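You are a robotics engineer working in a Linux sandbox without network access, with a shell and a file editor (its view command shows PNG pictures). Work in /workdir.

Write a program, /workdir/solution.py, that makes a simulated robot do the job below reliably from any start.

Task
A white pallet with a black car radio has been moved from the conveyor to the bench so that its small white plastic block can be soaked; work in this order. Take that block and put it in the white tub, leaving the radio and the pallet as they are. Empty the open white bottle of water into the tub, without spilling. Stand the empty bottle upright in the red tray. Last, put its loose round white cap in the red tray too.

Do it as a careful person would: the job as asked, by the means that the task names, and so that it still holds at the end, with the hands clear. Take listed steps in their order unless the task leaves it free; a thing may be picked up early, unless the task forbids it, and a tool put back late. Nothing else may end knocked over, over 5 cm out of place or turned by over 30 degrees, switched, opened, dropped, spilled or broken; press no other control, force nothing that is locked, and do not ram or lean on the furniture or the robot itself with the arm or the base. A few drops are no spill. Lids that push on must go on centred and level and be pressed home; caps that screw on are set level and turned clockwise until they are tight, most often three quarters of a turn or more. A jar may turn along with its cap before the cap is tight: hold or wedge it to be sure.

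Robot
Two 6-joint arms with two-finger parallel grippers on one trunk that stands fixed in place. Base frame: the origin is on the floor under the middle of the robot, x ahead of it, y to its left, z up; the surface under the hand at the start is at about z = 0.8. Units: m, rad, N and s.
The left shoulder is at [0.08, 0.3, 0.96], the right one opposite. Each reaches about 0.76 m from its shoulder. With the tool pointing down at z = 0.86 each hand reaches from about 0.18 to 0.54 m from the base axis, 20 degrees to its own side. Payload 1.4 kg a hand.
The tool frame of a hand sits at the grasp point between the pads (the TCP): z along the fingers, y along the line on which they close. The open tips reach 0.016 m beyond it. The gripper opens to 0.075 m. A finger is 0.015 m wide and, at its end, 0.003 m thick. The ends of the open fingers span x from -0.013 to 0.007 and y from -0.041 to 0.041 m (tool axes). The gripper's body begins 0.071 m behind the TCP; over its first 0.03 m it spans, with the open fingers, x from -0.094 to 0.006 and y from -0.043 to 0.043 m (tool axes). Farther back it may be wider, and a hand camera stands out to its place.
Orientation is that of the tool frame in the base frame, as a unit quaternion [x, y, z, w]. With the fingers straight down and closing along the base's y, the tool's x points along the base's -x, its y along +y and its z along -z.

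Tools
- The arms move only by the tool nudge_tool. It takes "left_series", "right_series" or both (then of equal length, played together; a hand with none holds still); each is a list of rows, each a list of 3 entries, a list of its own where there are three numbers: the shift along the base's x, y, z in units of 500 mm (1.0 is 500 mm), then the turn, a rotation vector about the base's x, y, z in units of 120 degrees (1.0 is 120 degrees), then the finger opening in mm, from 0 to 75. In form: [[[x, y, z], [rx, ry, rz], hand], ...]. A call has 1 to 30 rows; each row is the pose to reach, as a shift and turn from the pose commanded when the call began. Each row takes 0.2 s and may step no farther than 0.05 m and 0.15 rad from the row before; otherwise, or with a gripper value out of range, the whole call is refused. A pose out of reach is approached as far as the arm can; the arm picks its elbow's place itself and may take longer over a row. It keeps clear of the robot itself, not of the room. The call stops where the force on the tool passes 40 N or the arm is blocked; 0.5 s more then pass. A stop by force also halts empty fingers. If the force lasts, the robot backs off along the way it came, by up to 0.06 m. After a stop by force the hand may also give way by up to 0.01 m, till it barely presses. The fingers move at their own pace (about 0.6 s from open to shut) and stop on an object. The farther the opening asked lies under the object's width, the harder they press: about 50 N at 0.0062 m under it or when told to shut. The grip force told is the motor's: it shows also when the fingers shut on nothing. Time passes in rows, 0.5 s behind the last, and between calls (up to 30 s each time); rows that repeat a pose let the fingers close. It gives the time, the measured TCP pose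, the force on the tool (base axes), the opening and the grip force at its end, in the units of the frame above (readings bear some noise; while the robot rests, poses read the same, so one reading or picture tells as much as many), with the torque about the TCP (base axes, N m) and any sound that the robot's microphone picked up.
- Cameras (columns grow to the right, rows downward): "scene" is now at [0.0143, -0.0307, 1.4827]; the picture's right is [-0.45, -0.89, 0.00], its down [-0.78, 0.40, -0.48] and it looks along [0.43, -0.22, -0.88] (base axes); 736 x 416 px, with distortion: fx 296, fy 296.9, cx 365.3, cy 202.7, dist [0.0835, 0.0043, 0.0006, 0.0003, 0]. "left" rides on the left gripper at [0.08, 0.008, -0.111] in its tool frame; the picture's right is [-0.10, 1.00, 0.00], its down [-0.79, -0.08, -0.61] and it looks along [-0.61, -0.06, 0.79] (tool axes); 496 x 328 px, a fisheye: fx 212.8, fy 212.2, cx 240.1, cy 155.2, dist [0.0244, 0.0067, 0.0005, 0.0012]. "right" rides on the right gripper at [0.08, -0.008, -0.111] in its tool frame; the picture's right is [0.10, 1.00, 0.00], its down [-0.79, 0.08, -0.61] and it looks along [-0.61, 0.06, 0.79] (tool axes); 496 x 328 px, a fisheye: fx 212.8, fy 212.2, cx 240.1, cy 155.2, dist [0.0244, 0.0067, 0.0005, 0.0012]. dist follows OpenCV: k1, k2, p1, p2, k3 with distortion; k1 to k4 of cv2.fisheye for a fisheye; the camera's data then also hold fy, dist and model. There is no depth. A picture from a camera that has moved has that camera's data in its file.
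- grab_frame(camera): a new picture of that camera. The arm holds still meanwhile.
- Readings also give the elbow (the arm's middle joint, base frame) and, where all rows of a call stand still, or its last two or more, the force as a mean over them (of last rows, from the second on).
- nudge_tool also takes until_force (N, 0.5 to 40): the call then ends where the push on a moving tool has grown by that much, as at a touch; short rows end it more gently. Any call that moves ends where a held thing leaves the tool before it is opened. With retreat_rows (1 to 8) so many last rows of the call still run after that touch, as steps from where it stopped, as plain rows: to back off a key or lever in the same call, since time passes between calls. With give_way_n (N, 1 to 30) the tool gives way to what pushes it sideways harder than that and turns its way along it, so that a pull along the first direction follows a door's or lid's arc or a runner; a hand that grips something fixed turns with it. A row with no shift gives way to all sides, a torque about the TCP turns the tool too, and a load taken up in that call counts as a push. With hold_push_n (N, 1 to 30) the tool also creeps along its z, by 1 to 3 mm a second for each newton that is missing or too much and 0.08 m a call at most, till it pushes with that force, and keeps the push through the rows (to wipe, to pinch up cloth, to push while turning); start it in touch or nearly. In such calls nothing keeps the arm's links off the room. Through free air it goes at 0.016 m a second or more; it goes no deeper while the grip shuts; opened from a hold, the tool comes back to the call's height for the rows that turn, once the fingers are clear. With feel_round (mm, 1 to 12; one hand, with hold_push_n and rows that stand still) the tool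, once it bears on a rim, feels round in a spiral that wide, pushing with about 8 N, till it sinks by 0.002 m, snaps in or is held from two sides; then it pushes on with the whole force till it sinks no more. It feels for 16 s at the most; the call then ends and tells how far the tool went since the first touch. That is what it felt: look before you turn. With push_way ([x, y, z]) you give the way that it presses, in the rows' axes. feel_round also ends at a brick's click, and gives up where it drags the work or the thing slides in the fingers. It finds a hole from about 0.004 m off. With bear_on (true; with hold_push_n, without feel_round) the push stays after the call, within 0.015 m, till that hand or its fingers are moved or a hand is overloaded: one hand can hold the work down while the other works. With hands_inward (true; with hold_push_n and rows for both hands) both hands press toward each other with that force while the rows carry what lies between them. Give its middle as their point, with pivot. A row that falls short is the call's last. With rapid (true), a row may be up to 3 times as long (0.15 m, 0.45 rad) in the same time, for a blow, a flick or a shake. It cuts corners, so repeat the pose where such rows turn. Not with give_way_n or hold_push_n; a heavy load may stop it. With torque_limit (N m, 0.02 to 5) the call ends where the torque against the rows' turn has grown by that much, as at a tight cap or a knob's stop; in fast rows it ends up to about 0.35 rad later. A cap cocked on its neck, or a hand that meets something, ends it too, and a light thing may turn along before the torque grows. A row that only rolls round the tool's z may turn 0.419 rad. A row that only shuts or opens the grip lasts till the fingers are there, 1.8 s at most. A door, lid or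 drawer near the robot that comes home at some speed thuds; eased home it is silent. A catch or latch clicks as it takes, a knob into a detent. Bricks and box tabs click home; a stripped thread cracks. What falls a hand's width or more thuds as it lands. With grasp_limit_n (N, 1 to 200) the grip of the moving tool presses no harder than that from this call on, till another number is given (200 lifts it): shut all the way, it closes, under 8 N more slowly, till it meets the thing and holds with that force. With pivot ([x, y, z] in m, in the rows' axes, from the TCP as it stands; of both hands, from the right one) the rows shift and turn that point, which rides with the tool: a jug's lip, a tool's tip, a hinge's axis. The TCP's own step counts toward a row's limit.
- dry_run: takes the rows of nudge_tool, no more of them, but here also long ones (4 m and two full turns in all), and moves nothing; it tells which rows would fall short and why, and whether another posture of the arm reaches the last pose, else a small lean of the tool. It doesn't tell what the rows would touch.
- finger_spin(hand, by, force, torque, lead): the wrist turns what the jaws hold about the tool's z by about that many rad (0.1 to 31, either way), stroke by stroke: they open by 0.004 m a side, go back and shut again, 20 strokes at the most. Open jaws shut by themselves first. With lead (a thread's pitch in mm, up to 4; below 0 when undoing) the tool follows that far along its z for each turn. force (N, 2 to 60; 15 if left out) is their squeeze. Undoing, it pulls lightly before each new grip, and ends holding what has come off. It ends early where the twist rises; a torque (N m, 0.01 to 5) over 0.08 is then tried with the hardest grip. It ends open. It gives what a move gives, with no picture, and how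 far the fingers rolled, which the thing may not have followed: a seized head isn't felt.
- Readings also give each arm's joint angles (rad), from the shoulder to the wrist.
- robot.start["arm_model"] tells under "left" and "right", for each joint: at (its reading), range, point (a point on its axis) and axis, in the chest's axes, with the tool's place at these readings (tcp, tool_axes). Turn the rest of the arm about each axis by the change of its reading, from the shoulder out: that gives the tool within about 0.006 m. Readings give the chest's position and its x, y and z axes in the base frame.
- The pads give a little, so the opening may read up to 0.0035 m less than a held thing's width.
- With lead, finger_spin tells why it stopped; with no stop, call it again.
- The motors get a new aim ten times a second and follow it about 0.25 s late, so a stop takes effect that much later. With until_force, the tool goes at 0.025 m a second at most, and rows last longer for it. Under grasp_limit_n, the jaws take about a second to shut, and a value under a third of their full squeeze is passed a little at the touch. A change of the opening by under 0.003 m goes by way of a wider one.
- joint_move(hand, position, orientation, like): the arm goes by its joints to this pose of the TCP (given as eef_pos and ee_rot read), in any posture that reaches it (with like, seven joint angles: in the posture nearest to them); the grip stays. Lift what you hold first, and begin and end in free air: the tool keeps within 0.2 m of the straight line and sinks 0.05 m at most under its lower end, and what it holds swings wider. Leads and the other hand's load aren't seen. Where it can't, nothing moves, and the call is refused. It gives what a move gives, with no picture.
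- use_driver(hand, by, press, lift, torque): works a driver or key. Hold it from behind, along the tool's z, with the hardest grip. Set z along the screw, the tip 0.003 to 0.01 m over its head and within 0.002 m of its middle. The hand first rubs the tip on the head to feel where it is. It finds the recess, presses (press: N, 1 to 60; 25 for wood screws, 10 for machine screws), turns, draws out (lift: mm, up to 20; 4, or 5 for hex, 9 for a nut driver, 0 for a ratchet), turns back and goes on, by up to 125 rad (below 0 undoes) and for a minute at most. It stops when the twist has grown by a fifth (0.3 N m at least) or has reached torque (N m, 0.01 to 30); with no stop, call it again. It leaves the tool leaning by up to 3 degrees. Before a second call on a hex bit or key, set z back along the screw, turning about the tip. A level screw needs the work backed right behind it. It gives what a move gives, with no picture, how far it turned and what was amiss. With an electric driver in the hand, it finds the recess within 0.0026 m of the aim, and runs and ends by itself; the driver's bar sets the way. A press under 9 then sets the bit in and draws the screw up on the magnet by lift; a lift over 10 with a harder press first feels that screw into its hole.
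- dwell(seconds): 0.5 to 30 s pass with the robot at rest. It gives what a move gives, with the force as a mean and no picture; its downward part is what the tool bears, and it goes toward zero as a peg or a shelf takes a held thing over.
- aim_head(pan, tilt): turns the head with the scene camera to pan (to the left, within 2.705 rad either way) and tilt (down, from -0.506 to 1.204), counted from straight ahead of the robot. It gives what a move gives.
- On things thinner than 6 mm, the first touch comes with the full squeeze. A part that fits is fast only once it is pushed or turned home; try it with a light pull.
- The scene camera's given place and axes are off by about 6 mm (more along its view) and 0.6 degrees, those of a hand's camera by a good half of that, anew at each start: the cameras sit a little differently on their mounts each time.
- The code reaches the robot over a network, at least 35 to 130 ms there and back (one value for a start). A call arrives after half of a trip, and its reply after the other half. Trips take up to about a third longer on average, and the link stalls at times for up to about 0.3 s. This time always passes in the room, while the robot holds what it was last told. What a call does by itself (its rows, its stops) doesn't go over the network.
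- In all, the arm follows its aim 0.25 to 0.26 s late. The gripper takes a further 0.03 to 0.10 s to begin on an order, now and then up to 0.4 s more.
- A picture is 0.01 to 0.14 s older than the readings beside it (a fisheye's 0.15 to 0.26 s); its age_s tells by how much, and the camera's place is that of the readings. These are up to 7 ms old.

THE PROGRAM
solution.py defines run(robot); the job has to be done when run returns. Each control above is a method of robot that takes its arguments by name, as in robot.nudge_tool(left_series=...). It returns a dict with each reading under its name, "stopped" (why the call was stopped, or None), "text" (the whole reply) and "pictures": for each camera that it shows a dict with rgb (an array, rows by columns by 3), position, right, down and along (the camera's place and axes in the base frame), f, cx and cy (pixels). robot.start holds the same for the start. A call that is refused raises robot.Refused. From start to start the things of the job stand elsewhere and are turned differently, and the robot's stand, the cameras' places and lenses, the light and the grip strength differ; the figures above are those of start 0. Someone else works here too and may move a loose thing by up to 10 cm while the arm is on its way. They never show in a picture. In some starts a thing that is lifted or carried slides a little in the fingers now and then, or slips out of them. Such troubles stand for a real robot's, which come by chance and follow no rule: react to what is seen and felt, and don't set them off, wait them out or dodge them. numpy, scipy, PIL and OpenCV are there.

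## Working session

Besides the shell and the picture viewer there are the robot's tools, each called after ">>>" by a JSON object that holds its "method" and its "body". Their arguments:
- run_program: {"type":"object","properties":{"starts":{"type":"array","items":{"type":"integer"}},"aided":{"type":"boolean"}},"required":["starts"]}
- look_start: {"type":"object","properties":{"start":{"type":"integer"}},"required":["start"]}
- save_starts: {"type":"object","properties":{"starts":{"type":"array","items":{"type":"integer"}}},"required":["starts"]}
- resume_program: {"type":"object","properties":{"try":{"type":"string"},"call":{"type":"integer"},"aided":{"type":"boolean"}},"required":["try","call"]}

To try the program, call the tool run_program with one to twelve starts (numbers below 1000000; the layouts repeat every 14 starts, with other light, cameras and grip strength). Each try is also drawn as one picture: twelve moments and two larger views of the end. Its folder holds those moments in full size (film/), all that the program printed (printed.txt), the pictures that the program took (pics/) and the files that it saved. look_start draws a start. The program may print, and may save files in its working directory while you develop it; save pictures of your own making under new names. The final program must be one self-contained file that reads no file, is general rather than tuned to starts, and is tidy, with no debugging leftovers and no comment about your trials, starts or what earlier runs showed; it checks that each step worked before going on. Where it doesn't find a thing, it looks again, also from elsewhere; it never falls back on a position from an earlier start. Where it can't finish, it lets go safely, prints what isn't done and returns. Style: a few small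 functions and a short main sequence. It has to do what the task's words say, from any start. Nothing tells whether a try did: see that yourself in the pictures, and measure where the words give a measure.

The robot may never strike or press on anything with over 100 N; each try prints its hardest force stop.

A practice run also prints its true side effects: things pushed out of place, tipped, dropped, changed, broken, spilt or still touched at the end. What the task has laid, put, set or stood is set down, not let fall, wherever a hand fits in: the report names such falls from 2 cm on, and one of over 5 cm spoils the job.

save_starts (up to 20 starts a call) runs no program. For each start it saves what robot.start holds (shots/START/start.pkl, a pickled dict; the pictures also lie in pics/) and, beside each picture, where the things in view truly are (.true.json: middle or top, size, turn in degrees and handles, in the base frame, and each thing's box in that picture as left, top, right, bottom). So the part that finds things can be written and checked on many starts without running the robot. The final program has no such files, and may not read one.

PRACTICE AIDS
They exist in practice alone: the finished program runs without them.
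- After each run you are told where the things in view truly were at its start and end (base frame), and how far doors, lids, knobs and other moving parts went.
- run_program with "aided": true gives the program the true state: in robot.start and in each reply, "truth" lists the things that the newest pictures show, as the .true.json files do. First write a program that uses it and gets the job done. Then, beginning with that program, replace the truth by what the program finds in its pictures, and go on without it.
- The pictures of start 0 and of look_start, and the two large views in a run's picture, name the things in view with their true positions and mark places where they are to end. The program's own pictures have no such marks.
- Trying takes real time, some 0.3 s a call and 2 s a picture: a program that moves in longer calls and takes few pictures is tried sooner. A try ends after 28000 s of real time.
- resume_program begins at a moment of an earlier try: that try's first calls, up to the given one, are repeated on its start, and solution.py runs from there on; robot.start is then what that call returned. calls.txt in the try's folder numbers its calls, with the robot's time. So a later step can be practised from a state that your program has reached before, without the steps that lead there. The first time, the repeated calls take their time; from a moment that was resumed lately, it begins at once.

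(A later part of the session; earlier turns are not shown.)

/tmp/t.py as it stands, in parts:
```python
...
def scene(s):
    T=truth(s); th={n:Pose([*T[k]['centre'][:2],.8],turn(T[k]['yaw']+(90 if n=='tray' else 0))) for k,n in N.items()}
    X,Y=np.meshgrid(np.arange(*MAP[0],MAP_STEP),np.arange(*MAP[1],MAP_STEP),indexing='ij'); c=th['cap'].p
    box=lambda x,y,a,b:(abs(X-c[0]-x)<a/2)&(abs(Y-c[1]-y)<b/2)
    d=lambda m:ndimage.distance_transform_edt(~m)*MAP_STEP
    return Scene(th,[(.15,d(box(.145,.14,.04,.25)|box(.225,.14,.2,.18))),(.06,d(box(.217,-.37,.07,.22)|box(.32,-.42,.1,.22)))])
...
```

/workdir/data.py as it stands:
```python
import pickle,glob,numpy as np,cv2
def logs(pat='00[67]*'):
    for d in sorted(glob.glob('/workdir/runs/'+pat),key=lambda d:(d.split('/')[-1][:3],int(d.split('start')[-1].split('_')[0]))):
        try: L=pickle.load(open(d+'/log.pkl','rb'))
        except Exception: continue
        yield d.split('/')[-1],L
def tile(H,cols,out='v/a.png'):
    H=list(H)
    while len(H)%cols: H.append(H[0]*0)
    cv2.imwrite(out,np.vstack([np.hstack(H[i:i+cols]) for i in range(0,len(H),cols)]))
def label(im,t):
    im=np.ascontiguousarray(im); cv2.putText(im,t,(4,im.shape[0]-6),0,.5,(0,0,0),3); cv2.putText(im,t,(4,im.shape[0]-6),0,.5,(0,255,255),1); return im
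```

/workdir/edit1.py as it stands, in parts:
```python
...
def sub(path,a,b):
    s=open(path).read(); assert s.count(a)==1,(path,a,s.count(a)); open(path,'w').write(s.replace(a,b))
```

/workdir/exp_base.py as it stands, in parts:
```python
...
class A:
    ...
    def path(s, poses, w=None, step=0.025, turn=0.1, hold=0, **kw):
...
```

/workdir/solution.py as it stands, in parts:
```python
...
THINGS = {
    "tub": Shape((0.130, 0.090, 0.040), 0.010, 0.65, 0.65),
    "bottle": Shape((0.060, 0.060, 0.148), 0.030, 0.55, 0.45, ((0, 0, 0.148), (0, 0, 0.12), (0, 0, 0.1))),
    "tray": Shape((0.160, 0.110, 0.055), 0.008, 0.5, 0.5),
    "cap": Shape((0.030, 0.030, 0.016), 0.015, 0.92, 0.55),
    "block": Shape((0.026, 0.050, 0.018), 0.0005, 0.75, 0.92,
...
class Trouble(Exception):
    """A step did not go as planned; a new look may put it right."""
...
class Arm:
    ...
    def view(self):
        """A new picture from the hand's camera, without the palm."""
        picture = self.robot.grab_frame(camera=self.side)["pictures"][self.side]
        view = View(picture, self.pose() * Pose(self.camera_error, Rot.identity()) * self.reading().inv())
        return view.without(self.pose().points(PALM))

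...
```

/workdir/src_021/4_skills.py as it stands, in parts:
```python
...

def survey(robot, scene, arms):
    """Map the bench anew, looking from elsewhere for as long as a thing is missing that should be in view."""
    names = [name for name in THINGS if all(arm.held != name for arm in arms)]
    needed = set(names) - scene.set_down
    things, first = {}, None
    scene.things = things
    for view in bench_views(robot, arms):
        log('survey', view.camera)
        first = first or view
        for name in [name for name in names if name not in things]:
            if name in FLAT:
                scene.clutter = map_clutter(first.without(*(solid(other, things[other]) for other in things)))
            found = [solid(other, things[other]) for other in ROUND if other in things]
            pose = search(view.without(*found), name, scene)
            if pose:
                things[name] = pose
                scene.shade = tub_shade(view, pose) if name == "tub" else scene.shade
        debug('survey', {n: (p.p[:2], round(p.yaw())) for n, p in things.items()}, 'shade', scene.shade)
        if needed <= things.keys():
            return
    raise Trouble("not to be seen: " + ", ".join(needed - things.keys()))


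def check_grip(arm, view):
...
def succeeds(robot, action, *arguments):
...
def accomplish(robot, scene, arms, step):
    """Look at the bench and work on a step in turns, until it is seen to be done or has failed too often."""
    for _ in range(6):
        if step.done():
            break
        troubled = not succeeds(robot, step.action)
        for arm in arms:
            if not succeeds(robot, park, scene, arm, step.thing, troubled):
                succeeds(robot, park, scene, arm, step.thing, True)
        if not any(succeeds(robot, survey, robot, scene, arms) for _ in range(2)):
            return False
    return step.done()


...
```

```bash
cd /workdir && cat src/1_head.py src/2_see.py
```

```text
"""Soak the pallet's block: block into the tub, water over it, bottle and cap into the red tray.

The head camera maps the bench. Near a thing, the hand's own camera tells where the hand truly is on that map.
Lengths are in metres and angles in degrees, unless noted; a thing's pose is that of the middle of its foot.
"""
import copy
import functools
from typing import Callable, NamedTuple

import cv2
import numpy as np
from scipy import ndimage
from scipy.spatial.transform import Rotation as Rot

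BENCH = 0.80
UP = np.array([0.0, 0.0, 1.0])
MAP, MAP_STEP = ((0.15, 0.95), (-0.6, 0.6)), 0.004


class Shape(NamedTuple):
    size: tuple                 # along its x, y and z; the fingers close along y
    corner: float               # radius of its upright corners
    far_match: float            # a poorer fit to a picture of the whole bench is not this thing
    near_match: float           # the same for a close look
    hole: tuple = ()            # a dark spot, then the light spots that it stands out against


THINGS = {
    "tub": Shape((0.130, 0.090, 0.040), 0.010, 0.65, 0.65),
    "bottle": Shape((0.060, 0.060, 0.148), 0.030, 0.55, 0.45, ((0, 0, 0.148), (0, 0, 0.12), (0, 0, 0.1))),
    "tray": Shape((0.160, 0.110, 0.055), 0.008, 0.5, 0.5),
    "cap": Shape((0.030, 0.030, 0.016), 0.015, 0.92, 0.55),
    "block": Shape((0.026, 0.050, 0.018), 0.0005, 0.75, 0.92,
                   ((-0.004, -0.006, 0.018), (-0.004, -0.016, 0.018), (-0.004, 0.004, 0.018), (0.006, -0.006, 0.018))),
}
SIZE = {name: np.array(shape.size) for name, shape in THINGS.items()}
ROUND, FLAT, BOXES = ("cap", "bottle"), ("cap", "block"), ("tub", "tray")
WALL = 0.004                    # thickness of a box's bottom and sides
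BOTTLE_PROFILE = [(0.026, 0.0), *((0.03, z) for z in np.linspace(0.005, 0.098, 10)), (0.027, 0.108),
                  (0.018, 0.119), (0.0125, 0.125), (0.0145, 0.13), (0.012, 0.134), (0.0115, 0.148)]
OPENING = {"block": 75, "cap": 60, "bottle": 75}        # mm, on the way to each
POUR_TILTS = np.array([55, 68, 78, 85, 91, 97, 104, 111, 118, 125.0])

# In the tool frame: the spot of the pads that takes flat things, the camera, and hulls of a shut finger and the palm.
PINCH, CAMERA = np.array([-0.001, 0.0, 0.008]), np.array([0.08, 0.0, -0.111])
FINGER = np.array([(-0.013, 0, 0.018), (0.007, 0, 0.018), (0.007, 0.005, 0.018), (0.007, 0, -0.06),
                   (0.007, 0.032, -0.05), (-0.07, 0, -0.05), (-0.02, 0, 0)])
PALM = np.array([(x, y, z) for x in (-0.094, 0.006) for y in (-0.043, 0.043) for z in (-0.071, -0.1)])


class Trouble(Exception):
    """A step did not go as planned; a new look may put it right."""


# ---------------------------------------------------------------- geometry

class Pose:
    """One rigid pose, or a stack of them."""

    def __init__(self, p, rot):
        self.p, self.rot = np.asarray(p, float), rot

    def __mul__(self, other):
        return Pose(self.p + self.rot.apply(other.p), self.rot * other.rot)

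    def __getitem__(self, index):
        return Pose(self.p[index], self.rot[index])

    def inv(self):
        return Pose(-self.rot.inv().apply(self.p), self.rot.inv())

    def shifted(self, by):
        return Pose(self.p + by, self.rot)

    def points(self, local):
        return self.p[..., None, :] + np.asarray(local) @ np.swapaxes(self.rot.as_matrix(), -1, -2)

    def axis(self, index):
        return self.rot.as_matrix()[..., index]

    def yaw(self):
        x = self.axis(0)
        return np.degrees(np.arctan2(x[..., 1], x[..., 0]))

    def lean(self):
        """The angle of its z from straight down."""
        return np.degrees(np.arccos(np.clip(-self.axis(2)[..., 2], -1, 1)))


def turn(yaw, pitch=0.0):
    return Rot.from_euler("ZY", np.stack(np.broadcast_arrays(yaw, pitch), -1), degrees=True)


def tool(heading, lean):
    """Fingers closing level, leaning from straight down toward a heading."""
    return turn(heading, 180.0 - lean)


def nodded(hand, angle):
    """The tool pose with its fingers pointing lower by an angle."""
    return Pose(hand.p, hand.rot * turn(0.0, angle))


def grid(*axes):
    return [a.ravel() for a in np.meshgrid(*axes, indexing="ij")]


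def dot(a, b):
    return (a * b).sum(-1)


def scatter(spread, count):
    return np.random.default_rng(1).uniform(-1, 1, (count, len(spread))) * spread


def maximise(score, seeds, spread, rounds=12, keep=20, count=200):
    """Evolve the best of the seeds (rows) toward a peak of the score; gives the best score and its row."""
    rng = np.random.default_rng(0)
    rows, scores = seeds, score(seeds)
    for k in range(rounds):
        order = np.argsort(-scores)[:keep]
        rows, scores = rows[order], scores[order]
        a, b, c = rows[rng.integers(len(rows), size=(3, count))]
        noise = rng.standard_normal(a.shape) * rng.random((count, 1)) * spread * 0.1**(k / rounds)
        new = a + rng.choice([0.0, 0.6], (count, 1)) * (b - c) + noise
        rows, scores = np.vstack([rows, new]), np.r_[scores, score(new)]
    return scores.max(), rows[scores.argmax()]


def best(options):
    return max(options, key=lambda option: option[0])


def cheapest_path(costs, tolls):
    """One column for each row of costs; tolls[i, j] is the price of going on from column i to column j."""
    ahead = [costs[-1]]
    for row in costs[-2::-1]:
        ahead.insert(0, row + (tolls + ahead[0]).min(1))
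    path = [ahead[0].argmin()]
    for row in ahead[1:]:
        path.append((tolls[path[-1]] + row).argmin())
    return path


def interpolate(waypoints, step, angle):
    """Poses along straight lines through the waypoints, at most step and angle (rad) apart."""
    places, turns = [], []
    for a, b in zip(waypoints, waypoints[1:]):
        swing = (b.rot * a.rot.inv()).as_rotvec()
        count = int(max(np.linalg.norm(b.p - a.p) / step, np.linalg.norm(swing) / angle)) + 1
        part = np.linspace(0, 1, count + 1)[1:, None]
        places.append(a.p + part * (b.p - a.p))
        turns.append(Rot.from_rotvec(part * swing) * a.rot)
    return Pose(np.vstack(places), Rot.concatenate(turns))


def prism(across, above):
    """Signed distance to an upright solid, from the distances to its outline and to its top."""
    return np.hypot(np.maximum(across, 0), np.maximum(above, 0)) + np.minimum(np.maximum(across, above), 0)


def outline_distance(name, pose, points):
    """Signed distance from points to a thing's outline, seen from above."""
    radius = THINGS[name].corner
    beyond = abs((points - pose.p) @ pose.rot.as_matrix()) - SIZE[name] / 2 + radius
    return prism(beyond[..., 0], beyond[..., 1]) - radius


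@functools.cache
def mesh(name):
    """A thing's surface in its own frame: rings of corners from foot to top, and the planes of the bands of
    faces between them, with its bottom as the first band and its top as the last."""
    radius, ring, ways = THINGS[name].corner, [], []
    for quarter in range(4):
        a, b = SIZE[name][[quarter % 2, 1 - quarter % 2]] / 2 - radius
        side, bend = ([], np.arange(0, 90, 11.25)) if name in ROUND else (np.linspace(-b, b, 10)[1:-1], [0, 45, 90])
        ways.append(turn(90 * quarter + np.r_[np.zeros(len(side)), bend]).apply([1.0, 0, 0]))
        ring.append(turn(90.0 * quarter).apply([[a, y, 0] for y in [*side, *[b] * len(bend)]]))
    profile = BOTTLE_PROFILE if name == "bottle" else [(radius, z) for z in np.linspace(0, SIZE[name][2], 5)]
    corners = np.array([np.vstack(ring) + r * np.vstack(ways) + z * UP for r, z in profile])
    normals = np.cross(np.roll(corners, -1, 1)[:-1] - corners[:-1], np.diff(corners, axis=0))
    normals = np.concatenate([0 * normals[:1] - UP, normals, 0 * normals[:1] + UP])
    return corners, normals, dot(normals, corners[np.r_[0, :len(corners)]])


def solid(name, pose, swell=1.0):
    return pose.points(swell * mesh(name)[0].reshape(-1, 3))


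class Scene:
    """What stands on the bench, as last seen, and what has been done to it."""

    def __init__(self):
        self.things, self.clutter = {}, []
        self.offset = np.zeros(3)           # where a hand is on this map, less where its readings put it
        self.set_down, self.missed, self.pours = set(), set(), 0
        self.shade, self.dry_shade = None, None

    def inside(self, name, box):
        """Whether a thing is seen in a box, or was set down there and is seen nowhere else."""
        if name not in self.things or box not in self.things:
            return name in self.set_down
        return outline_distance(box, self.things[box], self.things[name].p) < 0

    def watered(self):
        return self.pours > 0 and self.shade > self.dry_shade + 0.06

    def free_space(self, points, **slack):
        """Distance from points to the bench and what stands on it. Slack lets them come closer to a thing."""
        height = points[..., 2] - BENCH
        cells = [(points[..., k] - MAP[k][0]) / MAP_STEP for k in (0, 1)]
        gaps = [height + slack.get("bench", 0.012)]
        for top, across in self.clutter:
            gaps.append(prism(ndimage.map_coordinates(across, cells, order=1, mode="nearest"), height - top))
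        for name, pose in self.things.items():
            across, above = outline_distance(name, pose, points), height - SIZE[name][2]
            if name == "bottle":
                gap = np.minimum(prism(across, above + 0.035), prism(across + 0.013, above)) - 0.006
            else:
                gap = prism(abs(across + WALL / 2) - WALL / 2 if name in BOXES else across, above)
            gaps.append(gap + slack.get(name, 0))
        return np.min(gaps, axis=0)
# ---------------------------------------------------------------- seeing

def features(rgb, blur):
    """Layers: the edge's doubled direction (two), brightness, and two hues (cyan over red, green over blue).
    Where the picture is burnt out the hue is lost; it is taken to be that of white plastic."""
    log, burnt = np.log(rgb.astype(np.float32) + 12), np.clip((rgb.min(2).astype(np.float32) - 240) / 12, 0, 1)
    light = cv2.GaussianBlur(log.mean(2), (0, 0), blur - 0.4)
    cool = cv2.GaussianBlur(log[..., 1:].mean(2) - log[..., 0] + 0.08 * burnt, (0, 0), blur)
    green = cv2.GaussianBlur(log[..., 1] - log[..., 2], (0, 0), blur)
    slopes = np.array([dx + 1j * dy for dy, dx in map(np.gradient, (light, 2.5 * cool))])
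    strength = np.sqrt((abs(slopes)**2).sum(0)) + 1e-6
    edge = (slopes**2).sum(0) / strength / (cv2.GaussianBlur(strength, (0, 0), 2.5 * blur) + 0.006 / blur)
    return np.float32(np.dstack([edge.real, edge.imag, light - np.percentile(light, 85), cool, green]))


def sample(layers, pixels):
    """The layers at pixels (column + i row), layer first; all zero outside the picture."""
    table = np.resize(pixels.astype(np.complex64), (pixels.size // 512 + 1, 512))
    values = cv2.remap(layers, table.real, table.imag, cv2.INTER_LINEAR)
    return values.reshape(table.size, -1)[:pixels.size].T.reshape(-1, *pixels.shape)


class View:
    """A picture with its camera, its features sharp and blurred, and the part of it that is clear to use."""

    def __init__(self, picture, correction=Pose(np.zeros(3), Rot.identity())):
        self.camera, self.position = picture, correction.points([picture["position"]])[0]
        self.axes = correction.rot.apply([picture[k] for k in ("right", "down", "along")]).T
        self.on_hand = picture["model"] == "fisheye"
        self.layers = {blur: features(picture["rgb"], blur) for blur in (1, 2.5)}
        rows, columns = np.indices(picture["rgb"].shape[:2])
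        self.clear = np.float32(np.hypot(columns - picture["cx"], rows - picture["cy"]) < 1.12 * picture["f"])

    def pixels(self, points):
        x, y, z = np.moveaxis((points - self.position) @ self.axes, -1, 0)
        lens, off = self.camera, np.hypot(x, y) + 1e-9
        if self.on_hand:
            r, terms = np.arctan2(off, z), lens["dist"]
        else:
            r, terms = off / np.maximum(z, 0.05), lens["dist"][[0, 1, 4]]
        scale = r * np.polyval([*terms[::-1], 1.0], r * r) / off
        return lens["f"] * x * scale + lens["cx"] + 1j * (lens["fy"] * y * scale + lens["cy"])

    def colours(self, points):
        return sample(self.layers[1], self.pixels(points))[2:]

    def without(self, *solids):
        """The view less what the hulls of those sets of points cover."""
        view = copy.copy(self)
        view.clear = self.clear.copy()
        for points in solids:
            pixels = self.pixels(points[(points - self.position) @ self.axes[:, 2] > 0])
            if len(pixels):
                hull = cv2.convexHull(np.int32(np.c_[pixels.real, pixels.imag].round()))
                cv2.fillConvexPoly(view.clear, hull, 0)
                cv2.polylines(view.clear, [hull], True, 0, 9 if self.on_hand else 3)
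        return view


def contour(view, name, poses):
    """The edges that a stack of poses of a thing would show. For each piece: the number of its pose, its middle
    and its run in the picture, and whether it belongs to the silhouette or only to the rim of the top."""
    corners, normals, offsets = mesh(name)
    eyes = poses.rot.inv().apply(view.position - poses.p)
    facing = np.int8(np.tensordot(eyes, normals, (1, 2)) > offsets)
    level, upright = np.diff(facing, axis=1), (np.roll(facing, 1, 2) - facing)[:, 1:-1]
    level[:, -1] += 2 * facing[:, -1] * facing[:, -2]
    kinds = np.concatenate([level, upright], 1).reshape(len(eyes), -1)
    starts = np.concatenate([corners, corners[:-1]]).reshape(-1, 3)
    ends = np.concatenate([np.roll(corners, -1, 1), corners[1:]]).reshape(-1, 3)
    owner, piece = np.nonzero(kinds)
    axes, kind = poses.rot.as_matrix()[owner], kinds[owner, piece]
    a, b = (view.pixels(poses.p[owner] + np.einsum("nij,nj->ni", axes, p[piece])) for p in (starts, ends))
    return owner, (a + b) / 2, (b - a) * np.sign(kind), kind != 2


def match(view, name, poses, blur=1):
    """How well each of a stack of poses of a thing fits a picture: about 1 for the true one. Edges must run
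    along its contour, and what lies inside must be red for the tray, else white and cooler than the bench."""
    owner, middle, run, outer = contour(view, name, poses)
    out = 1j * run / (abs(run) + 1e-9)
    on, inside, outside = (sample(view.layers[blur], middle + away * blur * out) for away in (0, -2.2, 2.2))
    length = abs(run) * sample(view.clear, middle)[0]

    def mean(values, share=1):
        total, seen, whole = (np.bincount(owner, x * share, len(poses.p)) for x in (values * length, length, abs(run)))
        return total / np.maximum(seen, (0.45 if view.on_hand else 0.75) * whole + 1e-9)

    score = mean(np.minimum(((on[0] + 1j * on[1]) * out.conj()**2).real / 1.8, 1))
    if name == "tray":
        return score + mean(0.5 * np.tanh((outside[3] - inside[3]) / 0.4) - 0.4 * (inside[3] > -0.4), outer)
    tint = mean(np.tanh((inside[3] - outside[3]) / 0.035), outer)
    dark, gaudy = (-1.3 if view.on_hand else -0.6) - inside[2], 2 * np.hypot(inside[3], inside[4]) - 0.5
    score += 0.5 * (abs(tint) if name == "block" else tint) - mean(np.clip(4 * np.maximum(dark, gaudy), 0, 1), outer)
    if THINGS[name].hole and not (name == "bottle" and view.on_hand):
        light = view.colours(poses.points(THINGS[name].hole))[0]
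        score += 0.25 * np.tanh((light[:, 1:].min(1) - light[:, 0]) / 0.2)
    return score


def search(view, name, scene):
    """Where on the bench a picture shows a thing, or None. Small things lie clear of all else."""
    small = name in FLAT
    step = 0.004 if small else 0.007
    spots = np.column_stack(grid(np.arange(0.25, 0.8, step), np.arange(-0.52, 0.46, step), [BENCH]))

    def possible(places):
        within = ((places >= spots[0]) & (places <= spots[-1])).all(1)
        return within & (scene.free_space(places + 0.005 * UP) > 0.006) if small else within

    def poses(rows):
        return Pose(np.c_[rows[:, :2], np.full(len(rows), BENCH)], turn(rows[:, 2]))

    def merit(rows):
        return match(view, name, poses(rows)) - ~possible(poses(rows).p)

    light, cool, _ = view.colours(spots + 0.7 * SIZE[name][2] * UP)
    cool -= np.percentile(cool[light > -0.25], 30)
    likely = possible(spots) & (cool < -0.4 if name == "tray" else (cool > 0.012) & (cool < 0.25) & (light > -0.6))
    if likely.sum() < 6:
        return None
    index, yaw = grid(np.flatnonzero(likely), [0] if name in ROUND else np.arange(0, 360 if small else 180, 15))
    parts = np.array_split(np.c_[spots[index, :2], yaw], 6 + len(yaw) // 5000)
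    score, row = best(maximise(merit, seeds, [0.005, 0.005, 8], 8, count=100) for seeds in parts)
    debug('search', name, round(score, 2), row)
    return poses(row[None])[0] if score > THINGS[name].far_match else None


def refine(view, name, expected, shifts, turns):
    """The pose near the expected one that fits a hand's picture best, and its score. The thing is looked for
    within those shifts along, and turns about, its own axes."""
    middle, spread = SIZE[name][2] / 2 * UP, np.r_[shifts, turns]

    def poses(rows):
        rot = Rot.from_rotvec(rows[:, 3:], degrees=True)
        return expected * Pose(middle + rows[:, :3] - rot.apply(middle), rot)

    def merit(blur):
        return lambda rows: match(view, name, poses(rows), blur) - 0.05 * dot(rows, rows / spread**2)

    fine = np.r_[np.minimum(shifts, 0.007), np.array(turns) / 3]
    rough = [maximise(merit(2.5), seeds * [part, part, 1, 1, 1, 1], fine, 8)[1]
             for part, seeds in zip((0.3, 0.4, 0.5, 0.7, 1, 1), np.split(scatter(spread, 24000), 6))]
    score, row = best(maximise(merit(1), row + scatter(fine, 1500), fine / 1.5, 14) for row in rough)
    return score, poses(row[None])[0]


def map_clutter(view):
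    """The dark or gaudy things on the bench, as a height and a map of the distance to what stands that high.
    A wide dark patch is a radio's face, with its case behind it and its flat pallet round it."""
    x, y = np.meshgrid(*(np.arange(*span, MAP_STEP) for span in MAP), indexing="ij")
    points = np.dstack([x, y, np.full_like(x, BENCH + 0.035)])
    colours = view.colours(points)
    middle = (abs(x - 0.5) < 0.12) & (abs(y) < 0.45) & (colours[0] > -0.25)
    light, cool, green = (layer - np.median(layer[middle]) for layer in colours)
    bench = ndimage.binary_opening((abs(light) < 0.2) & (np.hypot(cool, green) < 0.05), iterations=3)
    beyond_edge = np.maximum.accumulate(bench) & (sample(view.clear, view.pixels(points))[0] > 0.9)
    dark = ndimage.binary_fill_holes(ndimage.binary_closing(beyond_edge & (light < -0.8), iterations=2))
    faces = ndimage.binary_opening(dark & (abs(cool) < 0.4), np.ones((24, 40)))
    faces = ndimage.binary_dilation(faces, iterations=12, mask=dark)
    to_tall = ndimage.distance_transform_edt(~ndimage.binary_dilation(faces, [[0], [1], [1]], 25), MAP_STEP)
    low = beyond_edge & ((light < -0.65) | (np.hypot(cool, green) > 0.25)) & (to_tall > 0.07)
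    to_low = ndimage.distance_transform_edt(~ndimage.binary_opening(low), MAP_STEP)
    return [(0.155, to_tall - 0.012), (0.018, to_tall - 0.03), (0.06, to_low - 0.005)]


def tub_shade(view, tub):
    """How dark and blue the inside of the tub is; water adds to both."""
    spots = np.column_stack(grid(np.linspace(-0.045, 0.045, 19), np.linspace(-0.028, 0.028, 13), [0.028]))
    light, cool, _ = view.colours(tub.points(spots))
    return np.mean(2 * cool - light)


def camera_error(view, hand, width):
    """How far a hand's camera sits from its given place (tool frame), by where it shows the dark finger tips."""
    tip = [(-0.021, 0, -0.005), (-0.005, 0, 0.015), (0.006, 0, 0.015), (0.006, 0.002, 0.015), (0.006, 0.01, -0.02)]
    line = np.vstack([np.linspace(a, b, 6, endpoint=False) for a, b in zip(tip, tip[1:])]) + [0, width / 2, 0]

    def contrast(errors, side):
        pixels = view.pixels(hand.points(line * [1, side, 1] - errors[:, None]))
        run = np.diff(pixels)
        middle, across, weights = pixels[:, :-1] + run / 2, side * 1j * run / abs(run), np.sqrt(abs(run))
        outside, inside = (sample(view.layers[1], middle + away * across)[2] for away in (-1, 1))
        return dot(np.tanh(outside - inside), weights) / weights.sum(1)

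    spread = np.array([0.01, 0.008, 0.012])
    score, error = maximise(lambda rows: contrast(rows, 1) + contrast(rows, -1), scatter(spread, 2000), spread / 4)
    debug('camera', round(score, 2), error * 1000)
    return error if score > 0.4 and all(abs(error) < 1.2 * spread) else np.zeros(3)
```

```bash
cd /workdir && cat src/3_arm.py; cat build.py; cat edit1.py
```

```text
# ---------------------------------------------------------------- arms

class Arm:
    """One arm, with its readings put right by what the hands' cameras last saw."""

    def __init__(self, robot, scene, side):
        self.robot, self.scene, self.side, self.sign = robot, scene, side, 1 if side == "left" else -1
        self.reply, self.opening = robot.start, 75
        self.rise, self.twist = 0.0, Rot.identity()                 # this arm's own part of the correction
        self.held, self.grip, self.taken_at = None, None, None      # the grip is the thing's pose in the tool frame
        self.parking = Pose([0.30, 0.55 * self.sign, 1.05], tool(45.0 * self.sign, 40.0))
        self.camera_error = camera_error(View(robot.start["pictures"][side]), self.reading(), self.width())

    def reading(self):
        return Pose(self.reply[self.side + "_eef_pos"], Rot.from_quat(self.reply[self.side + "_ee_rot"]))

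    def pose(self):
        return self.reading().shifted(self.scene.offset + self.rise * UP) * Pose(np.zeros(3), self.twist)

    def correct(self, pose):
        x, y, self.rise = pose.p - self.reading().p
        self.scene.offset, self.twist = np.array([x, y, 0.0]), self.reading().rot.inv() * pose.rot

    def width(self):
        return self.reply[self.side + "_width"]

    def view(self):
        """A new picture from the hand's camera, without the palm."""
        picture = self.robot.grab_frame(camera=self.side)["pictures"][self.side]
        view = View(picture, self.pose() * Pose(self.camera_error, Rot.identity()) * self.reading().inv())
        return view.without(self.pose().points(PALM))

    def fingers(self):
        return [self.pose().points((FINGER + [0, self.width() / 2, 0]) * [1, side, 1]) for side in (-1, 1)]

    def move(self, *waypoints, step=0.03, angle=0.1, rest=0, **options):
        """Go from the measured pose through the waypoints; this also takes up the joints' sag."""
        origin = self.pose()
        path = interpolate([origin, *waypoints] + [waypoints[-1]] * rest, step, angle)
        for first in range(0, len(path.p), 30):
            part = path[first:first + 30]
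            shifts = (part.p - origin.p) / 0.5
            turns = (part.rot * origin.rot.inv()).as_rotvec(degrees=True) / 120
            rows = [[s.tolist(), t.tolist(), self.opening] for s, t in zip(shifts, turns)]
            self.reply = self.robot.nudge_tool(**{self.side + "_series": rows}, **options)
            origin = part[-1]
            self.check_hold()
            if self.reply["stopped"]:
                raise Trouble(f"the {self.side} arm was stopped: {self.reply['stopped']}")

    def distance(self, goal):
        return np.linalg.norm(self.pose().p - goal.p)

    def reach(self, goal, within=0.012, at_most=0.03, **pace):
        """Move to a pose, and on while the soft joints leave the hand off it, but press down only once more."""
        for attempt in range(4):
            self.move(goal, **pace)
            debug('reach', (self.pose().p - goal.p) * 1000) if within < .01 or self.distance(goal) > within else 0
            if self.distance(goal) < within or (attempt and self.pose().p[2] > goal.p[2]):
                break
        if self.distance(goal) > at_most:
            raise Trouble(f"the {self.side} hand does not get to its place")

    def set_opening(self, opening, **options):
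        self.opening = opening
        self.move(self.pose(), rest=2, **options)

    def check_hold(self):
        if self.held and not -0.007 < self.width() - SIZE[self.held][1] < 0.006:
            lost, self.held, last = self.held, None, self.pose() * self.grip
            self.scene.things[lost] = Pose([*last.p[:2], BENCH], turn(last.yaw()))
            raise Trouble(f"the {lost} is not in the fingers")

    def posture(self, hand):
        """For a stack of tool poses: the margin to the joints' limits (rad) and points along the wrist."""
        hand = hand * Pose(np.zeros(3), self.twist.inv())
        base, upper, fore = self.scene.offset + [0.06, 0.3 * self.sign, 0.96 + self.rise], 0.264, 0.2523
        wrist = hand.p + hand.rot.apply([-0.0436, 0.0, -0.1665])
        out = (wrist - base) * [1, 1, 0]
        out /= np.linalg.norm(out, axis=1, keepdims=True)
        across, fingers, back = np.cross(UP, out), hand.axis(2), -hand.axis(0)
        pitch = np.arctan2(-fingers[:, 2], dot(fingers, out))
        top = out * np.sin(pitch)[:, None] + UP * np.cos(pitch)[:, None]
        yaw = np.arcsin(np.clip(dot(fingers, across), -1, 1))
        roll = np.arctan2(dot(back, np.cross(top, fingers)), dot(back, top))
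        knuckle = wrist - 0.074 * np.cross(across, top)
        r, h = dot(knuckle - base, out) - 0.02, knuckle[:, 2] - base[2]
        span = np.hypot(r, h)
        rise = np.arctan2(h, r) + np.arccos(np.clip((upper**2 + span**2 - fore**2) / (2 * upper * span), -1, 1))
        droop = np.arctan2(upper * np.sin(rise) - h, r - upper * np.cos(rise)) + 0.24
        elbow = base + out * (0.02 + upper * np.cos(rise))[:, None] + UP * upper * np.sin(rise)[:, None]
        margin = np.min([1.536 - abs(pitch - droop), 1.45 - abs(yaw), 2.06 - abs(roll),
                         10 * (upper + fore - span - 0.006), 2.9 - rise - droop], axis=0)
        links = [wrist + 0.05 * top, (wrist + knuckle) / 2, knuckle, 0.7 * knuckle + 0.3 * elbow]
        return margin, np.stack(links, 1)


def hand_balls(opening, held=None, grip=None):
    """The hand, its camera and what it holds as balls (x, y, z, radius) in the tool frame."""
    finger = [(0.013, 0.003, (-0.009, 0.003)), (0.0, 0.005, (0.002, -0.014)), (-0.01, 0.006, (0.001, -0.022)),
              (-0.02, 0.007, (0.0, -0.034)), (-0.035, 0.010, (-0.003, -0.025, -0.047)),
              (-0.052, 0.013, (-0.006, -0.033, -0.06, -0.082))]
    balls = [(x, side * (opening / 2 + r - 0.001), z, r) for z, r, xs in finger for x in xs for side in (-1, 1)]
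    outer_edges = np.linspace([(0.002, 0.005, -0.013), (-0.024, 0.005, -0.013)],
                              [(0.002, 0.022, -0.06), (-0.085, 0.022, -0.06)], 6)
    balls += [(x, side * (opening / 2 + y), z, 0.004) for x, y, z in outer_edges.reshape(-1, 3) for side in (-1, 1)]
    balls += [(x, y, -0.07, 0.015) for x in (-0.008, -0.044, -0.08) for y in (-0.03, 0.0, 0.03)]
    balls += [(-0.083, 0, -0.09, 0.015), (-0.044, 0, -0.1, 0.032), (-0.044, 0, -0.15, 0.034)]
    balls += [(x, 0, -0.122, 0.01) for x in (0.01, 0.035, 0.06)] + [(0.087, 0, -0.121, 0.022)]
    if held == "bottle":
        balls += [(*p, 0.012) for p in grip.points(turn(np.arange(0, 360, 90)).apply([0.02, 0, 0.01]))]
        balls += [(*p, 0.03) for p in grip.points(np.outer([0.03, 0.06, 0.09], UP))]
    elif held:
        end = SIZE[held][1] / 2 - 0.013
        balls += [(*p, 0.013) for p in grip.points([(0, -end, 0.009), (0, end, 0.009)])]
    return np.array(balls)


# ---------------------------------------------------------------- planning

def clearance(scene, arm, hands, balls, handled, enough=0.03, **slack):
    """For a stack of tool poses: the arm's room from all but the handled thing, less a toll near a joint's limit."""
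    margin, links = arm.posture(hands)
    room, near = np.zeros(len(margin)), margin > -0.3
    if near.any():
        points = np.concatenate([hands[near].points(balls[:, :3]), links[near]], 1)
        radii = np.r_[balls[:, 3], [0.042] * links.shape[1]]
        room[near] = (scene.free_space(points, **slack, **{str(handled): 1.0}) - radii).min(1)
    return np.minimum(room, enough) - np.interp(margin, [-5, 0, 0.2, 0.8], [2, 0.02, 0.0025, 0])


def grip_for(name, lean):
    """The pose in the tool frame of an upright thing that is taken at such a lean."""
    rot = tool(0.0, lean).inv()
    spot = {"bottle": [0, 0, 0.074], "cap": [0, 0, 0.0155], "block": [-0.003, 0, 0.015]}[name]
    return Pose(PINCH * (name in FLAT) - rot.apply(spot), rot)


def plan_grasp(scene, arm, name):
    """The merit of the best way to take a thing, its tool pose and its grip."""
    thing = scene.things[name]
    low, liked, high = {"bottle": (56, 62, 80), "cap": (15, 36, 50), "block": (15, 38, 50)}[name]
    headings = np.arange(-120, 121, 5.0) if name in ROUND else thing.yaw() + np.array([0.0, 180.0])
    heading, lean = grid(headings, np.arange(low, high + 1, 3.0))
    grips = grip_for(name, lean)
    hands = Pose(np.tile(thing.p, (len(lean), 1)), turn(heading)) * grips.inv()
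    balls = hand_balls(OPENING[name] / 1000)
    if name in FLAT:
        line_of_sight = np.linspace(CAMERA, PINCH + [0.008, 0, 0.01], 12)[:-2]
        balls = np.vstack([balls, np.c_[line_of_sight, np.full(10, 0.008)]])
    merit = np.minimum(clearance(scene, arm, hands, balls, name, bench=0.022 if name in FLAT else 0.012),
                       clearance(scene, arm, hands.shifted(-0.05 * hands.axis(2)), balls, name) + 0.005)
    merit -= 3e-4 * abs(lean - liked)
    return merit.max(), hands[merit.argmax()], grips[merit.argmax()]


def plan_release(scene, arm, name, grip, box):
    """The merit and tool pose of the best way to set a flat thing down in a box. It may be tipped a little."""
    limits = np.array([*(SIZE[box][:2] / 2 - 0.022), 0.005, 150, 12, 20])
    balls = hand_balls(SIZE[name][1] + 0.005, name, grip)
    fingers = balls[balls[:, 2] > -0.065]

    def hands(rows):
        x, y, lift, heading, bank, rock = np.clip(rows, -limits, limits).T
        rot = Rot.from_euler("ZXY", np.c_[heading, bank, rock], degrees=True)
        edge = abs(rot.as_matrix()[:, 2, :2]) @ SIZE[name][:2] / 2
        return Pose(scene.things[box].points(np.c_[x, y, WALL + 0.005 + lift + edge]), rot) * grip.inv()

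    def merit(rows):
        poses = hands(rows)
        raised, points = poses.shifted(0.075 * UP), poses.points(fingers[:, :3])
        inward = -outline_distance(box, scene.things[box], points)
        to_walls = prism(inward - WALL, points[..., 2] - BENCH - SIZE[box][2])
        room = np.min([(to_walls - fingers[:, 3]).min(1) + 0.003,
                       clearance(scene, arm, poses, balls, name, bench=0.022, **{box: 0.003}),
                       clearance(scene, arm, raised, balls, name)], axis=0)
        height, off_centre = (poses * grip).p[:, 2] - BENCH - WALL, np.hypot(rows[:, 0], rows[:, 1])
        stretch = np.maximum(0.35 - arm.posture(raised)[0], 0)
        return room - 0.25 * height - 0.02 * (off_centre + stretch) - 5e-5 * abs(rows[:, 4:]).sum(1)

    value, row = maximise(merit, scatter(limits, 5000), limits / 3, 16, 30)
    return value, hands(row[None])[0]


def room_to_move(scene, arm, name, box):
    merit, _, grip = plan_grasp(scene, arm, name)
    return min(merit, plan_release(scene, arm, name, grip, box)[0] + 0.004)


def plan_set_down(scene, arm, foot):
    """The merit and tool pose of the best way to set the held thing upright on a spot."""
    headings = np.arange(-110, 111, 5.0)
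    hands = Pose(np.tile(foot, (len(headings), 1)), turn(headings)) * arm.grip.inv()
    merit = np.min([clearance(scene, arm, hands.shifted(by), hand_balls(0.075), arm.held)
                    for by in (0, 0.07 * UP, -0.06 * hands.axis(2))], axis=0)
    return merit.max(), hands[merit.argmax()]


def plan_put_back(scene, arm):
    """The tool pose that sets the held thing down where it was taken, or as near to that as its grip allows."""
    options, shifts = [], np.linspace(-0.04, 0.04, 5)
    for shift in np.column_stack(grid(shifts, shifts, [0])):
        merit, hand = plan_set_down(scene, arm, arm.taken_at + shift)
        room = scene.free_space(solid(arm.held, hand * arm.grip), bench=1.0, **{arm.held: 1.0}).min()
        options.append((min(merit, room) - 0.1 * np.linalg.norm(shift), hand))
    debug('put back', round(best(options)[0], 3), (best(options)[1] * arm.grip).p - arm.taken_at)
    return best(options)[1]


def plan_stand(scene, arms, arm):
    """The tool pose that stands the held bottle in that corner of the tray which leaves most room to bring the cap,
    or None if there is no room."""
    options = []
    for foot in scene.things["tray"].points(np.column_stack(grid([-0.038, 0.038], [-0.008, 0.008], [WALL]))):
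        merit, hand = plan_set_down(scene, arm, foot)
        later = copy.copy(scene)
        later.things = {**scene.things, "bottle": Pose(foot, turn(0.0))}
        if merit > -0.005:
            for_cap = max(room_to_move(later, either, "cap", "tray") for either in arms)
            options.append((min(merit + 0.004, for_cap) + 0.1 * merit, hand))
    debug('stand', [round(float(option[0]), 3) for option in options])
    return best(options)[1] if options else None


def plan_look(scene, arm, box):
    """A tool pose from which the hand's camera sees a box beside the held bottle."""
    leans = max(arm.grip.inv().lean() - 38, 25) + np.arange(0, 11, 5)
    heading, lean, side, distance = grid(np.arange(-100, 101, 10.0), leans, [-1, 1], [0.26, 0.3, 0.34])
    rot = tool(heading, lean)
    ray = np.c_[np.full(len(side), -0.234), 0.544 * side, np.full(len(side), 0.803)]
    hands = Pose(scene.things[box].p + 0.03 * UP - rot.apply(CAMERA + distance[:, None] * ray), rot)
    merit = clearance(scene, arm, hands, hand_balls(0.06, "bottle", arm.grip), "bottle", enough=0.05)
    merit -= 0.03 * np.linalg.norm(hands.p - arm.pose().p, axis=1) + 0.05 * distance
    debug('look', heading[merit.argmax()], lean[merit.argmax()], side[merit.argmax()], distance[merit.argmax()], merit.max())
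    return hands[merit.argmax()]


def plan_pour(scene, arm):
    """Poses of the held bottle that tip it step by step with its mouth low over the tub, or None if there is no room.
    It is never rolled so far that a finger comes under the stream. Way and roll may change a little on the way."""
    tub, ways, rolls = scene.things["tub"], np.arange(-180, 180, 10.0), np.r_[-55:-14:10, 15:56:10]
    heights = np.r_[0.1:0.145:0.01, 0.16:0.21:0.02]
    tilt, way, roll, height, off_centre = grid(POUR_TILTS, ways, rolls, heights, [-0.018, 0, 0.018])
    rot, flow = turn(way, tilt) * turn(roll), np.interp(tilt, [60, 80, 105, 125], [0.2, 1, 1, 0.35])
    throw = turn(way).apply([0.09, 0, 0]) * (flow * np.sqrt(height))[:, None]
    mouths = tub.points(np.c_[off_centre, 0 * height, height]) - throw
    bottles = Pose(mouths - rot.apply(SIZE["bottle"][2] * UP), rot)
    room = clearance(scene, arm, bottles * arm.grip.inv(), hand_balls(0.06, "bottle", arm.grip), "bottle")
    lack, crosswise = np.maximum(0.027 - room, 0), np.sin(np.radians(way - tub.yaw()))**2
    spill = flow * (1.5 * height + 0.045 * crosswise + 2 * abs(off_centre))
    costs = (spill + 3 * lack + 200 * lack**2 + 3e-4 * abs(roll)).reshape(len(POUR_TILTS), len(ways) * len(rolls), -1)
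    way, roll = grid(ways, rolls)
    change = np.maximum(abs((way - way[:, None] + 180) % 360 - 180), abs(roll - roll[:, None]))
    path = cheapest_path(costs.min(2), 4e-4 * change**2)
    picks = [np.ravel_multi_index((k, n, costs[k, n].argmin()), costs.shape) for k, n in enumerate(path)]
    debug('pour', way[path], roll[path], height[picks], off_centre[picks], room[picks] * 1000, room[picks].min())
    return [bottles[pick] for pick in picks] if room[picks].min() > 0.004 else None


def travel(scene, arm, goal):
    """Take the hand to a pose in the open by the lowest path that is well clear."""
    here, balls, paths = arm.pose(), hand_balls(arm.width(), arm.held, arm.grip), []
    for level, farthest, inward in zip(*grid(np.arange(0.88, 1.15, 0.03), [0.42, 0.52, 1], [-0.06, 0.0, 0.06, 0.12])):
        rise, drop = (end.shifted([min(farthest - end.p[0], 0), 0, max(level - end.p[2], 0)]) for end in (here, goal))
        across = interpolate([rise, drop], 0.02, 0.05)
        waypoints = [here, rise, across[len(across.p) // 2].shifted([-inward, 0, 0]), drop, goal]
        room = clearance(scene, arm, interpolate(waypoints, 0.02, 0.1), balls, arm.held, enough=0.05)
        paths.append((-np.linalg.norm(0.05 - room, 4) - 0.03 * (level + abs(inward) - 0.1 * farthest), waypoints, room))
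    _, waypoints, room = best(paths)
    debug('travel', np.array([room[0], room.min(), room[-1]]), waypoints[2].p)
    if room.min() < min(room[0], 0) - 0.03:
        raise Trouble(f"the {arm.side} hand has no clear way")
    for last, waypoint in zip(waypoints, waypoints[1:]):
        if not np.allclose(waypoint.p, last.p):
            arm.reach(waypoint)
import sys,re
parts=[open(f'/workdir/src/{n}.py').read().strip('\n') for n in ('1_head','2_see','3_arm','4_skills')]
text='\n\n\n'.join(parts)+'\n'
if sys.argv[1]=='dev': text+=open('/workdir/src/9_debug.py').read()
else: text=''.join(l for l in text.splitlines(True) if not re.match(r'\s*(debug|log)\(',l))
if len(sys.argv)>2: text+=open(sys.argv[2]).read()
open('/workdir/solution.py','w').write(text); compile(text,'solution.py','exec'); print(len(text.splitlines()),'lines')
import re
def sub(path,a,b):
    s=open(path).read(); assert s.count(a)==1,(path,a,s.count(a)); open(path,'w').write(s.replace(a,b))
```

```bash
cd /workdir && cat > /tmp/e.py <<'EOF'
import sys; sys.path.insert(0,'/workdir')
from edit1 import sub
p='/workdir/src/4_skills.py'
sub(p,'''def survey(robot, scene, arms):
    """Map the bench anew, looking from elsewhere for as long as a thing is missing that should be in view."""
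    names = [name for name in THINGS if all(arm.held != name for arm in arms)]
    needed = set(names) - scene.set_down
    things, first = {}, None
''','''def survey(robot, scene, arms, handled=None):
    """Map the bench anew, looking from elsewhere for as long as a thing is missing that should be in view.
    One that shows nowhere stays on the map, for the hand's camera to check, unless it has just been handled."""
    names = [name for name in THINGS if all(arm.held != name for arm in arms)]
    needed = set(names) - scene.set_down
    before, things, first = scene.things, {}, None
''')
sub(p,'''            return
    raise Trouble("not to be seen: " + ", ".join(needed - things.keys()))
''','''            return
    things.update({name: before[name] for name in needed - things.keys() - {handled} if name in before})
    if not needed <= things.keys():
        raise Trouble("not to be seen: " + ", ".join(needed - things.keys()))
''')
sub(p,'''        if not any(succeeds(robot, survey, robot, scene, arms) for _ in range(2)):
            return False
''','''        if not any(succeeds(robot, survey, robot, scene, arms, step.thing) for _ in range(2)):
            return False
''')
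EOF
python3 /tmp/e.py && python3 build.py final && awk 'length>120' solution.py | wc -l && grep -n "debug\|log(" solution.py; cat t_b.py; cat t_aug2.py; ls runs | tail -20
```

```text
970 lines
0
230:    log, burnt = np.log(rgb.astype(np.float32) + 12), np.clip((rgb.min(2).astype(np.float32) - 240) / 12, 0, 1)
exec(open('t_see.py').read())
R=[]
for n,L in logs('0*'):
    for i,l in enumerate(L):
        if l['tag']=='sight' and l['name']=='bottle' and l.get('score'):
            im=l['pic']['rgb']; R.append((100*(im.min(2)>246).mean(),np.percentile(im.mean(2),85),l['score'],n,i))
R.sort(reverse=True); print(len(R),len({r[3] for r in R}))
for r in R[:10]: print('%.1f %.0f %.2f %s %d'%r)
print(np.percentile([r[1] for r in R],[0,10,50,90,100]))
exec(open('t_aug.py').read().split('def find')[0])
def work(a):
    n,L=a; out=[]; prev=None
    for l in L:
        if l['tag']!='sight': prev=None; continue
        first=prev!=l['name']; prev=l['name']
        if l['score']<THINGS[l['name']].near_match or (l['held']=='bottle' and not first): continue
        sh,tu=([.1,.1,.02],[6,6,7]) if first else ([.015,.015,.012],[3,3,3]); o=[]
        for lv,hue in ((240,.03),(244,-.08)):
            v=View(aug(l['pic'],lv,hue)); v.clear=np.float32(l['clear']); s,seen=refine(v,l['name'],P(l['expected']),sh,tu)
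            h=lambda q:(P(l['expected'])*q.inv()*P(l['hand'])).p
            o+=[s,1000*np.linalg.norm(h(seen)-h(P(l['seen'])))]
        out.append((n,l['name'],round(l['clock']),first,l['score'],*o))
    return out
R=[r for a in Pool(2).map(work,[x for p in ('020*','019*') for x in logs(p)],1) for r in a]
for k in THINGS:
    A=np.array([r[4:] for r in R if r[1]==k]); print(k,len(A),'min',A.min(0),'med',np.median(A,0),'max',A.max(0))
for r in R:
    if max(r[6],r[8])>7 or min(r[5],r[7])<THINGS[r[1]].near_match: print(r[:4],np.array(r[4:]))
019_start60
019_start65
019_start67
019_start68
019_start69
019_start73
020_start71
020_start72
020_start74
020_start75
020_start76
020_start78
020_start80
021_start112
021_start113
021_start114
021_start115
021_start116
021_start117
021_start118
```

```bash
cd /workdir && sed -i "s/logs('0\*')/logs('0[12]*')/" t_b.py && OMP_NUM_THREADS=1 timeout 500 python3 t_b.py 2>&1 | tail -20; cat t_aug.py; cat t_see.py | head -40
```

```text
199 42
9.0 243 0.81 010_start11 16
7.8 242 0.57 010_start11 10
7.7 228 0.62 020_start75 13
7.5 232 0.85 010_start11 17
7.4 241 0.77 010_start11 11
6.4 229 0.16 013_start31 44
6.3 228 0.92 010_start11 18
5.9 233 0.30 014_start54 41
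5.9 226 0.79 019_start67 14
5.6 231 0.29 014_start54 26
[140.33 167.6  194.   222.73 243.33]
exec(open('t_see.py').read())
from multiprocessing import Pool
def aug(pic,level,hue):
    im=pic['rgb'].astype(float); g=im.mean(2); m=(g>np.percentile(g,60))&(g<np.percentile(g,92))&(im.max(2)<250)
    c=np.log(im[m]+12); cool=np.percentile(c[:,1:].mean(1)-c[:,0],20); d=hue-cool
    gain=np.exp(np.array([-d*2/3,d*.15,d*.52]))*level/np.percentile(g,85)
    out=im*gain
    if gain.min()<1: out=np.where(im>=254,255,out)
    return {**pic,'rgb':np.clip(out,0,255).round().astype(np.uint8)}
def find(pic):
    v=View(pic); S=Scene(); DBG.clear()
    for name in THINGS:
        if name in FLAT: S.clutter=map_clutter(v.without(*(solid(o,p) for o,p in S.things.items())))
        p=search(v.without(*[solid(o,S.things[o]) for o in ROUND if o in S.things]),name,S)
        if p: S.things[name]=p
    return {d[1]:(d[2],d[3][:2]) for d in DBG}
def work(a):
    n,L=a; l=[l for l in L if l['tag']=='survey'][0]; base=find(l['pic']); o=n
    for lv,hue in ((None,0),(240,.03),(240,-.1),(250,-.02),(150,.03)):
        r=find(aug(l['pic'],lv,hue)) if lv else base; o+=' |'
        for k in THINGS:
            if k not in r: o+=' NONE'; continue
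            e=np.linalg.norm(r[k][1]-np.array(l['truth'][k]['centre'][:2]))>.04 or np.linalg.norm(r[k][1]-base[k][1])>.008
            o+=' %.2f%s'%(r[k][0],('X' if e else '')+('!' if r[k][0]<=THINGS[k].far_match else ''))
    return o
if __name__=='__main__':
    for r in Pool(2).imap(work,[x for p in ('020*','019*') for x in logs(p)]): print(r,flush=True)
import sys,time; sys.path.insert(0,'/workdir')
from data import *
DBG=[]
def debug(*a): DBG.append(a)
def log(*a,**k): pass
exec(open('src/1_head.py').read()); exec(open('src/2_see.py').read())
np.set_printoptions(precision=2,suppress=True,linewidth=200)
P=lambda a:Pose(a[0],Rot.from_quat(a[1]))
def tpose(n,t):
    z=t['centre'][2]-(.007 if t['tilt']>30 else SIZE[n][2]/2)
    return Pose([*t['centre'][:2],z],turn(t['yaw']+(90 if n in('tray','block') else 0)))
def stack(p): return Pose(p.p[None],Rot.concatenate([p.rot]))
def draw(view,items,k=3):
    im=cv2.resize(view.camera['rgb'][:,:,::-1],None,fx=k,fy=k,interpolation=cv2.INTER_CUBIC)
    for n,p,c in items:
        for q in contour(view,n,stack(p))[1]: cv2.circle(im,np.int32(((np.array([q.real,q.imag])+.5)*k-.5)*16),14,c,-1,cv2.LINE_AA,4)
    return im
```

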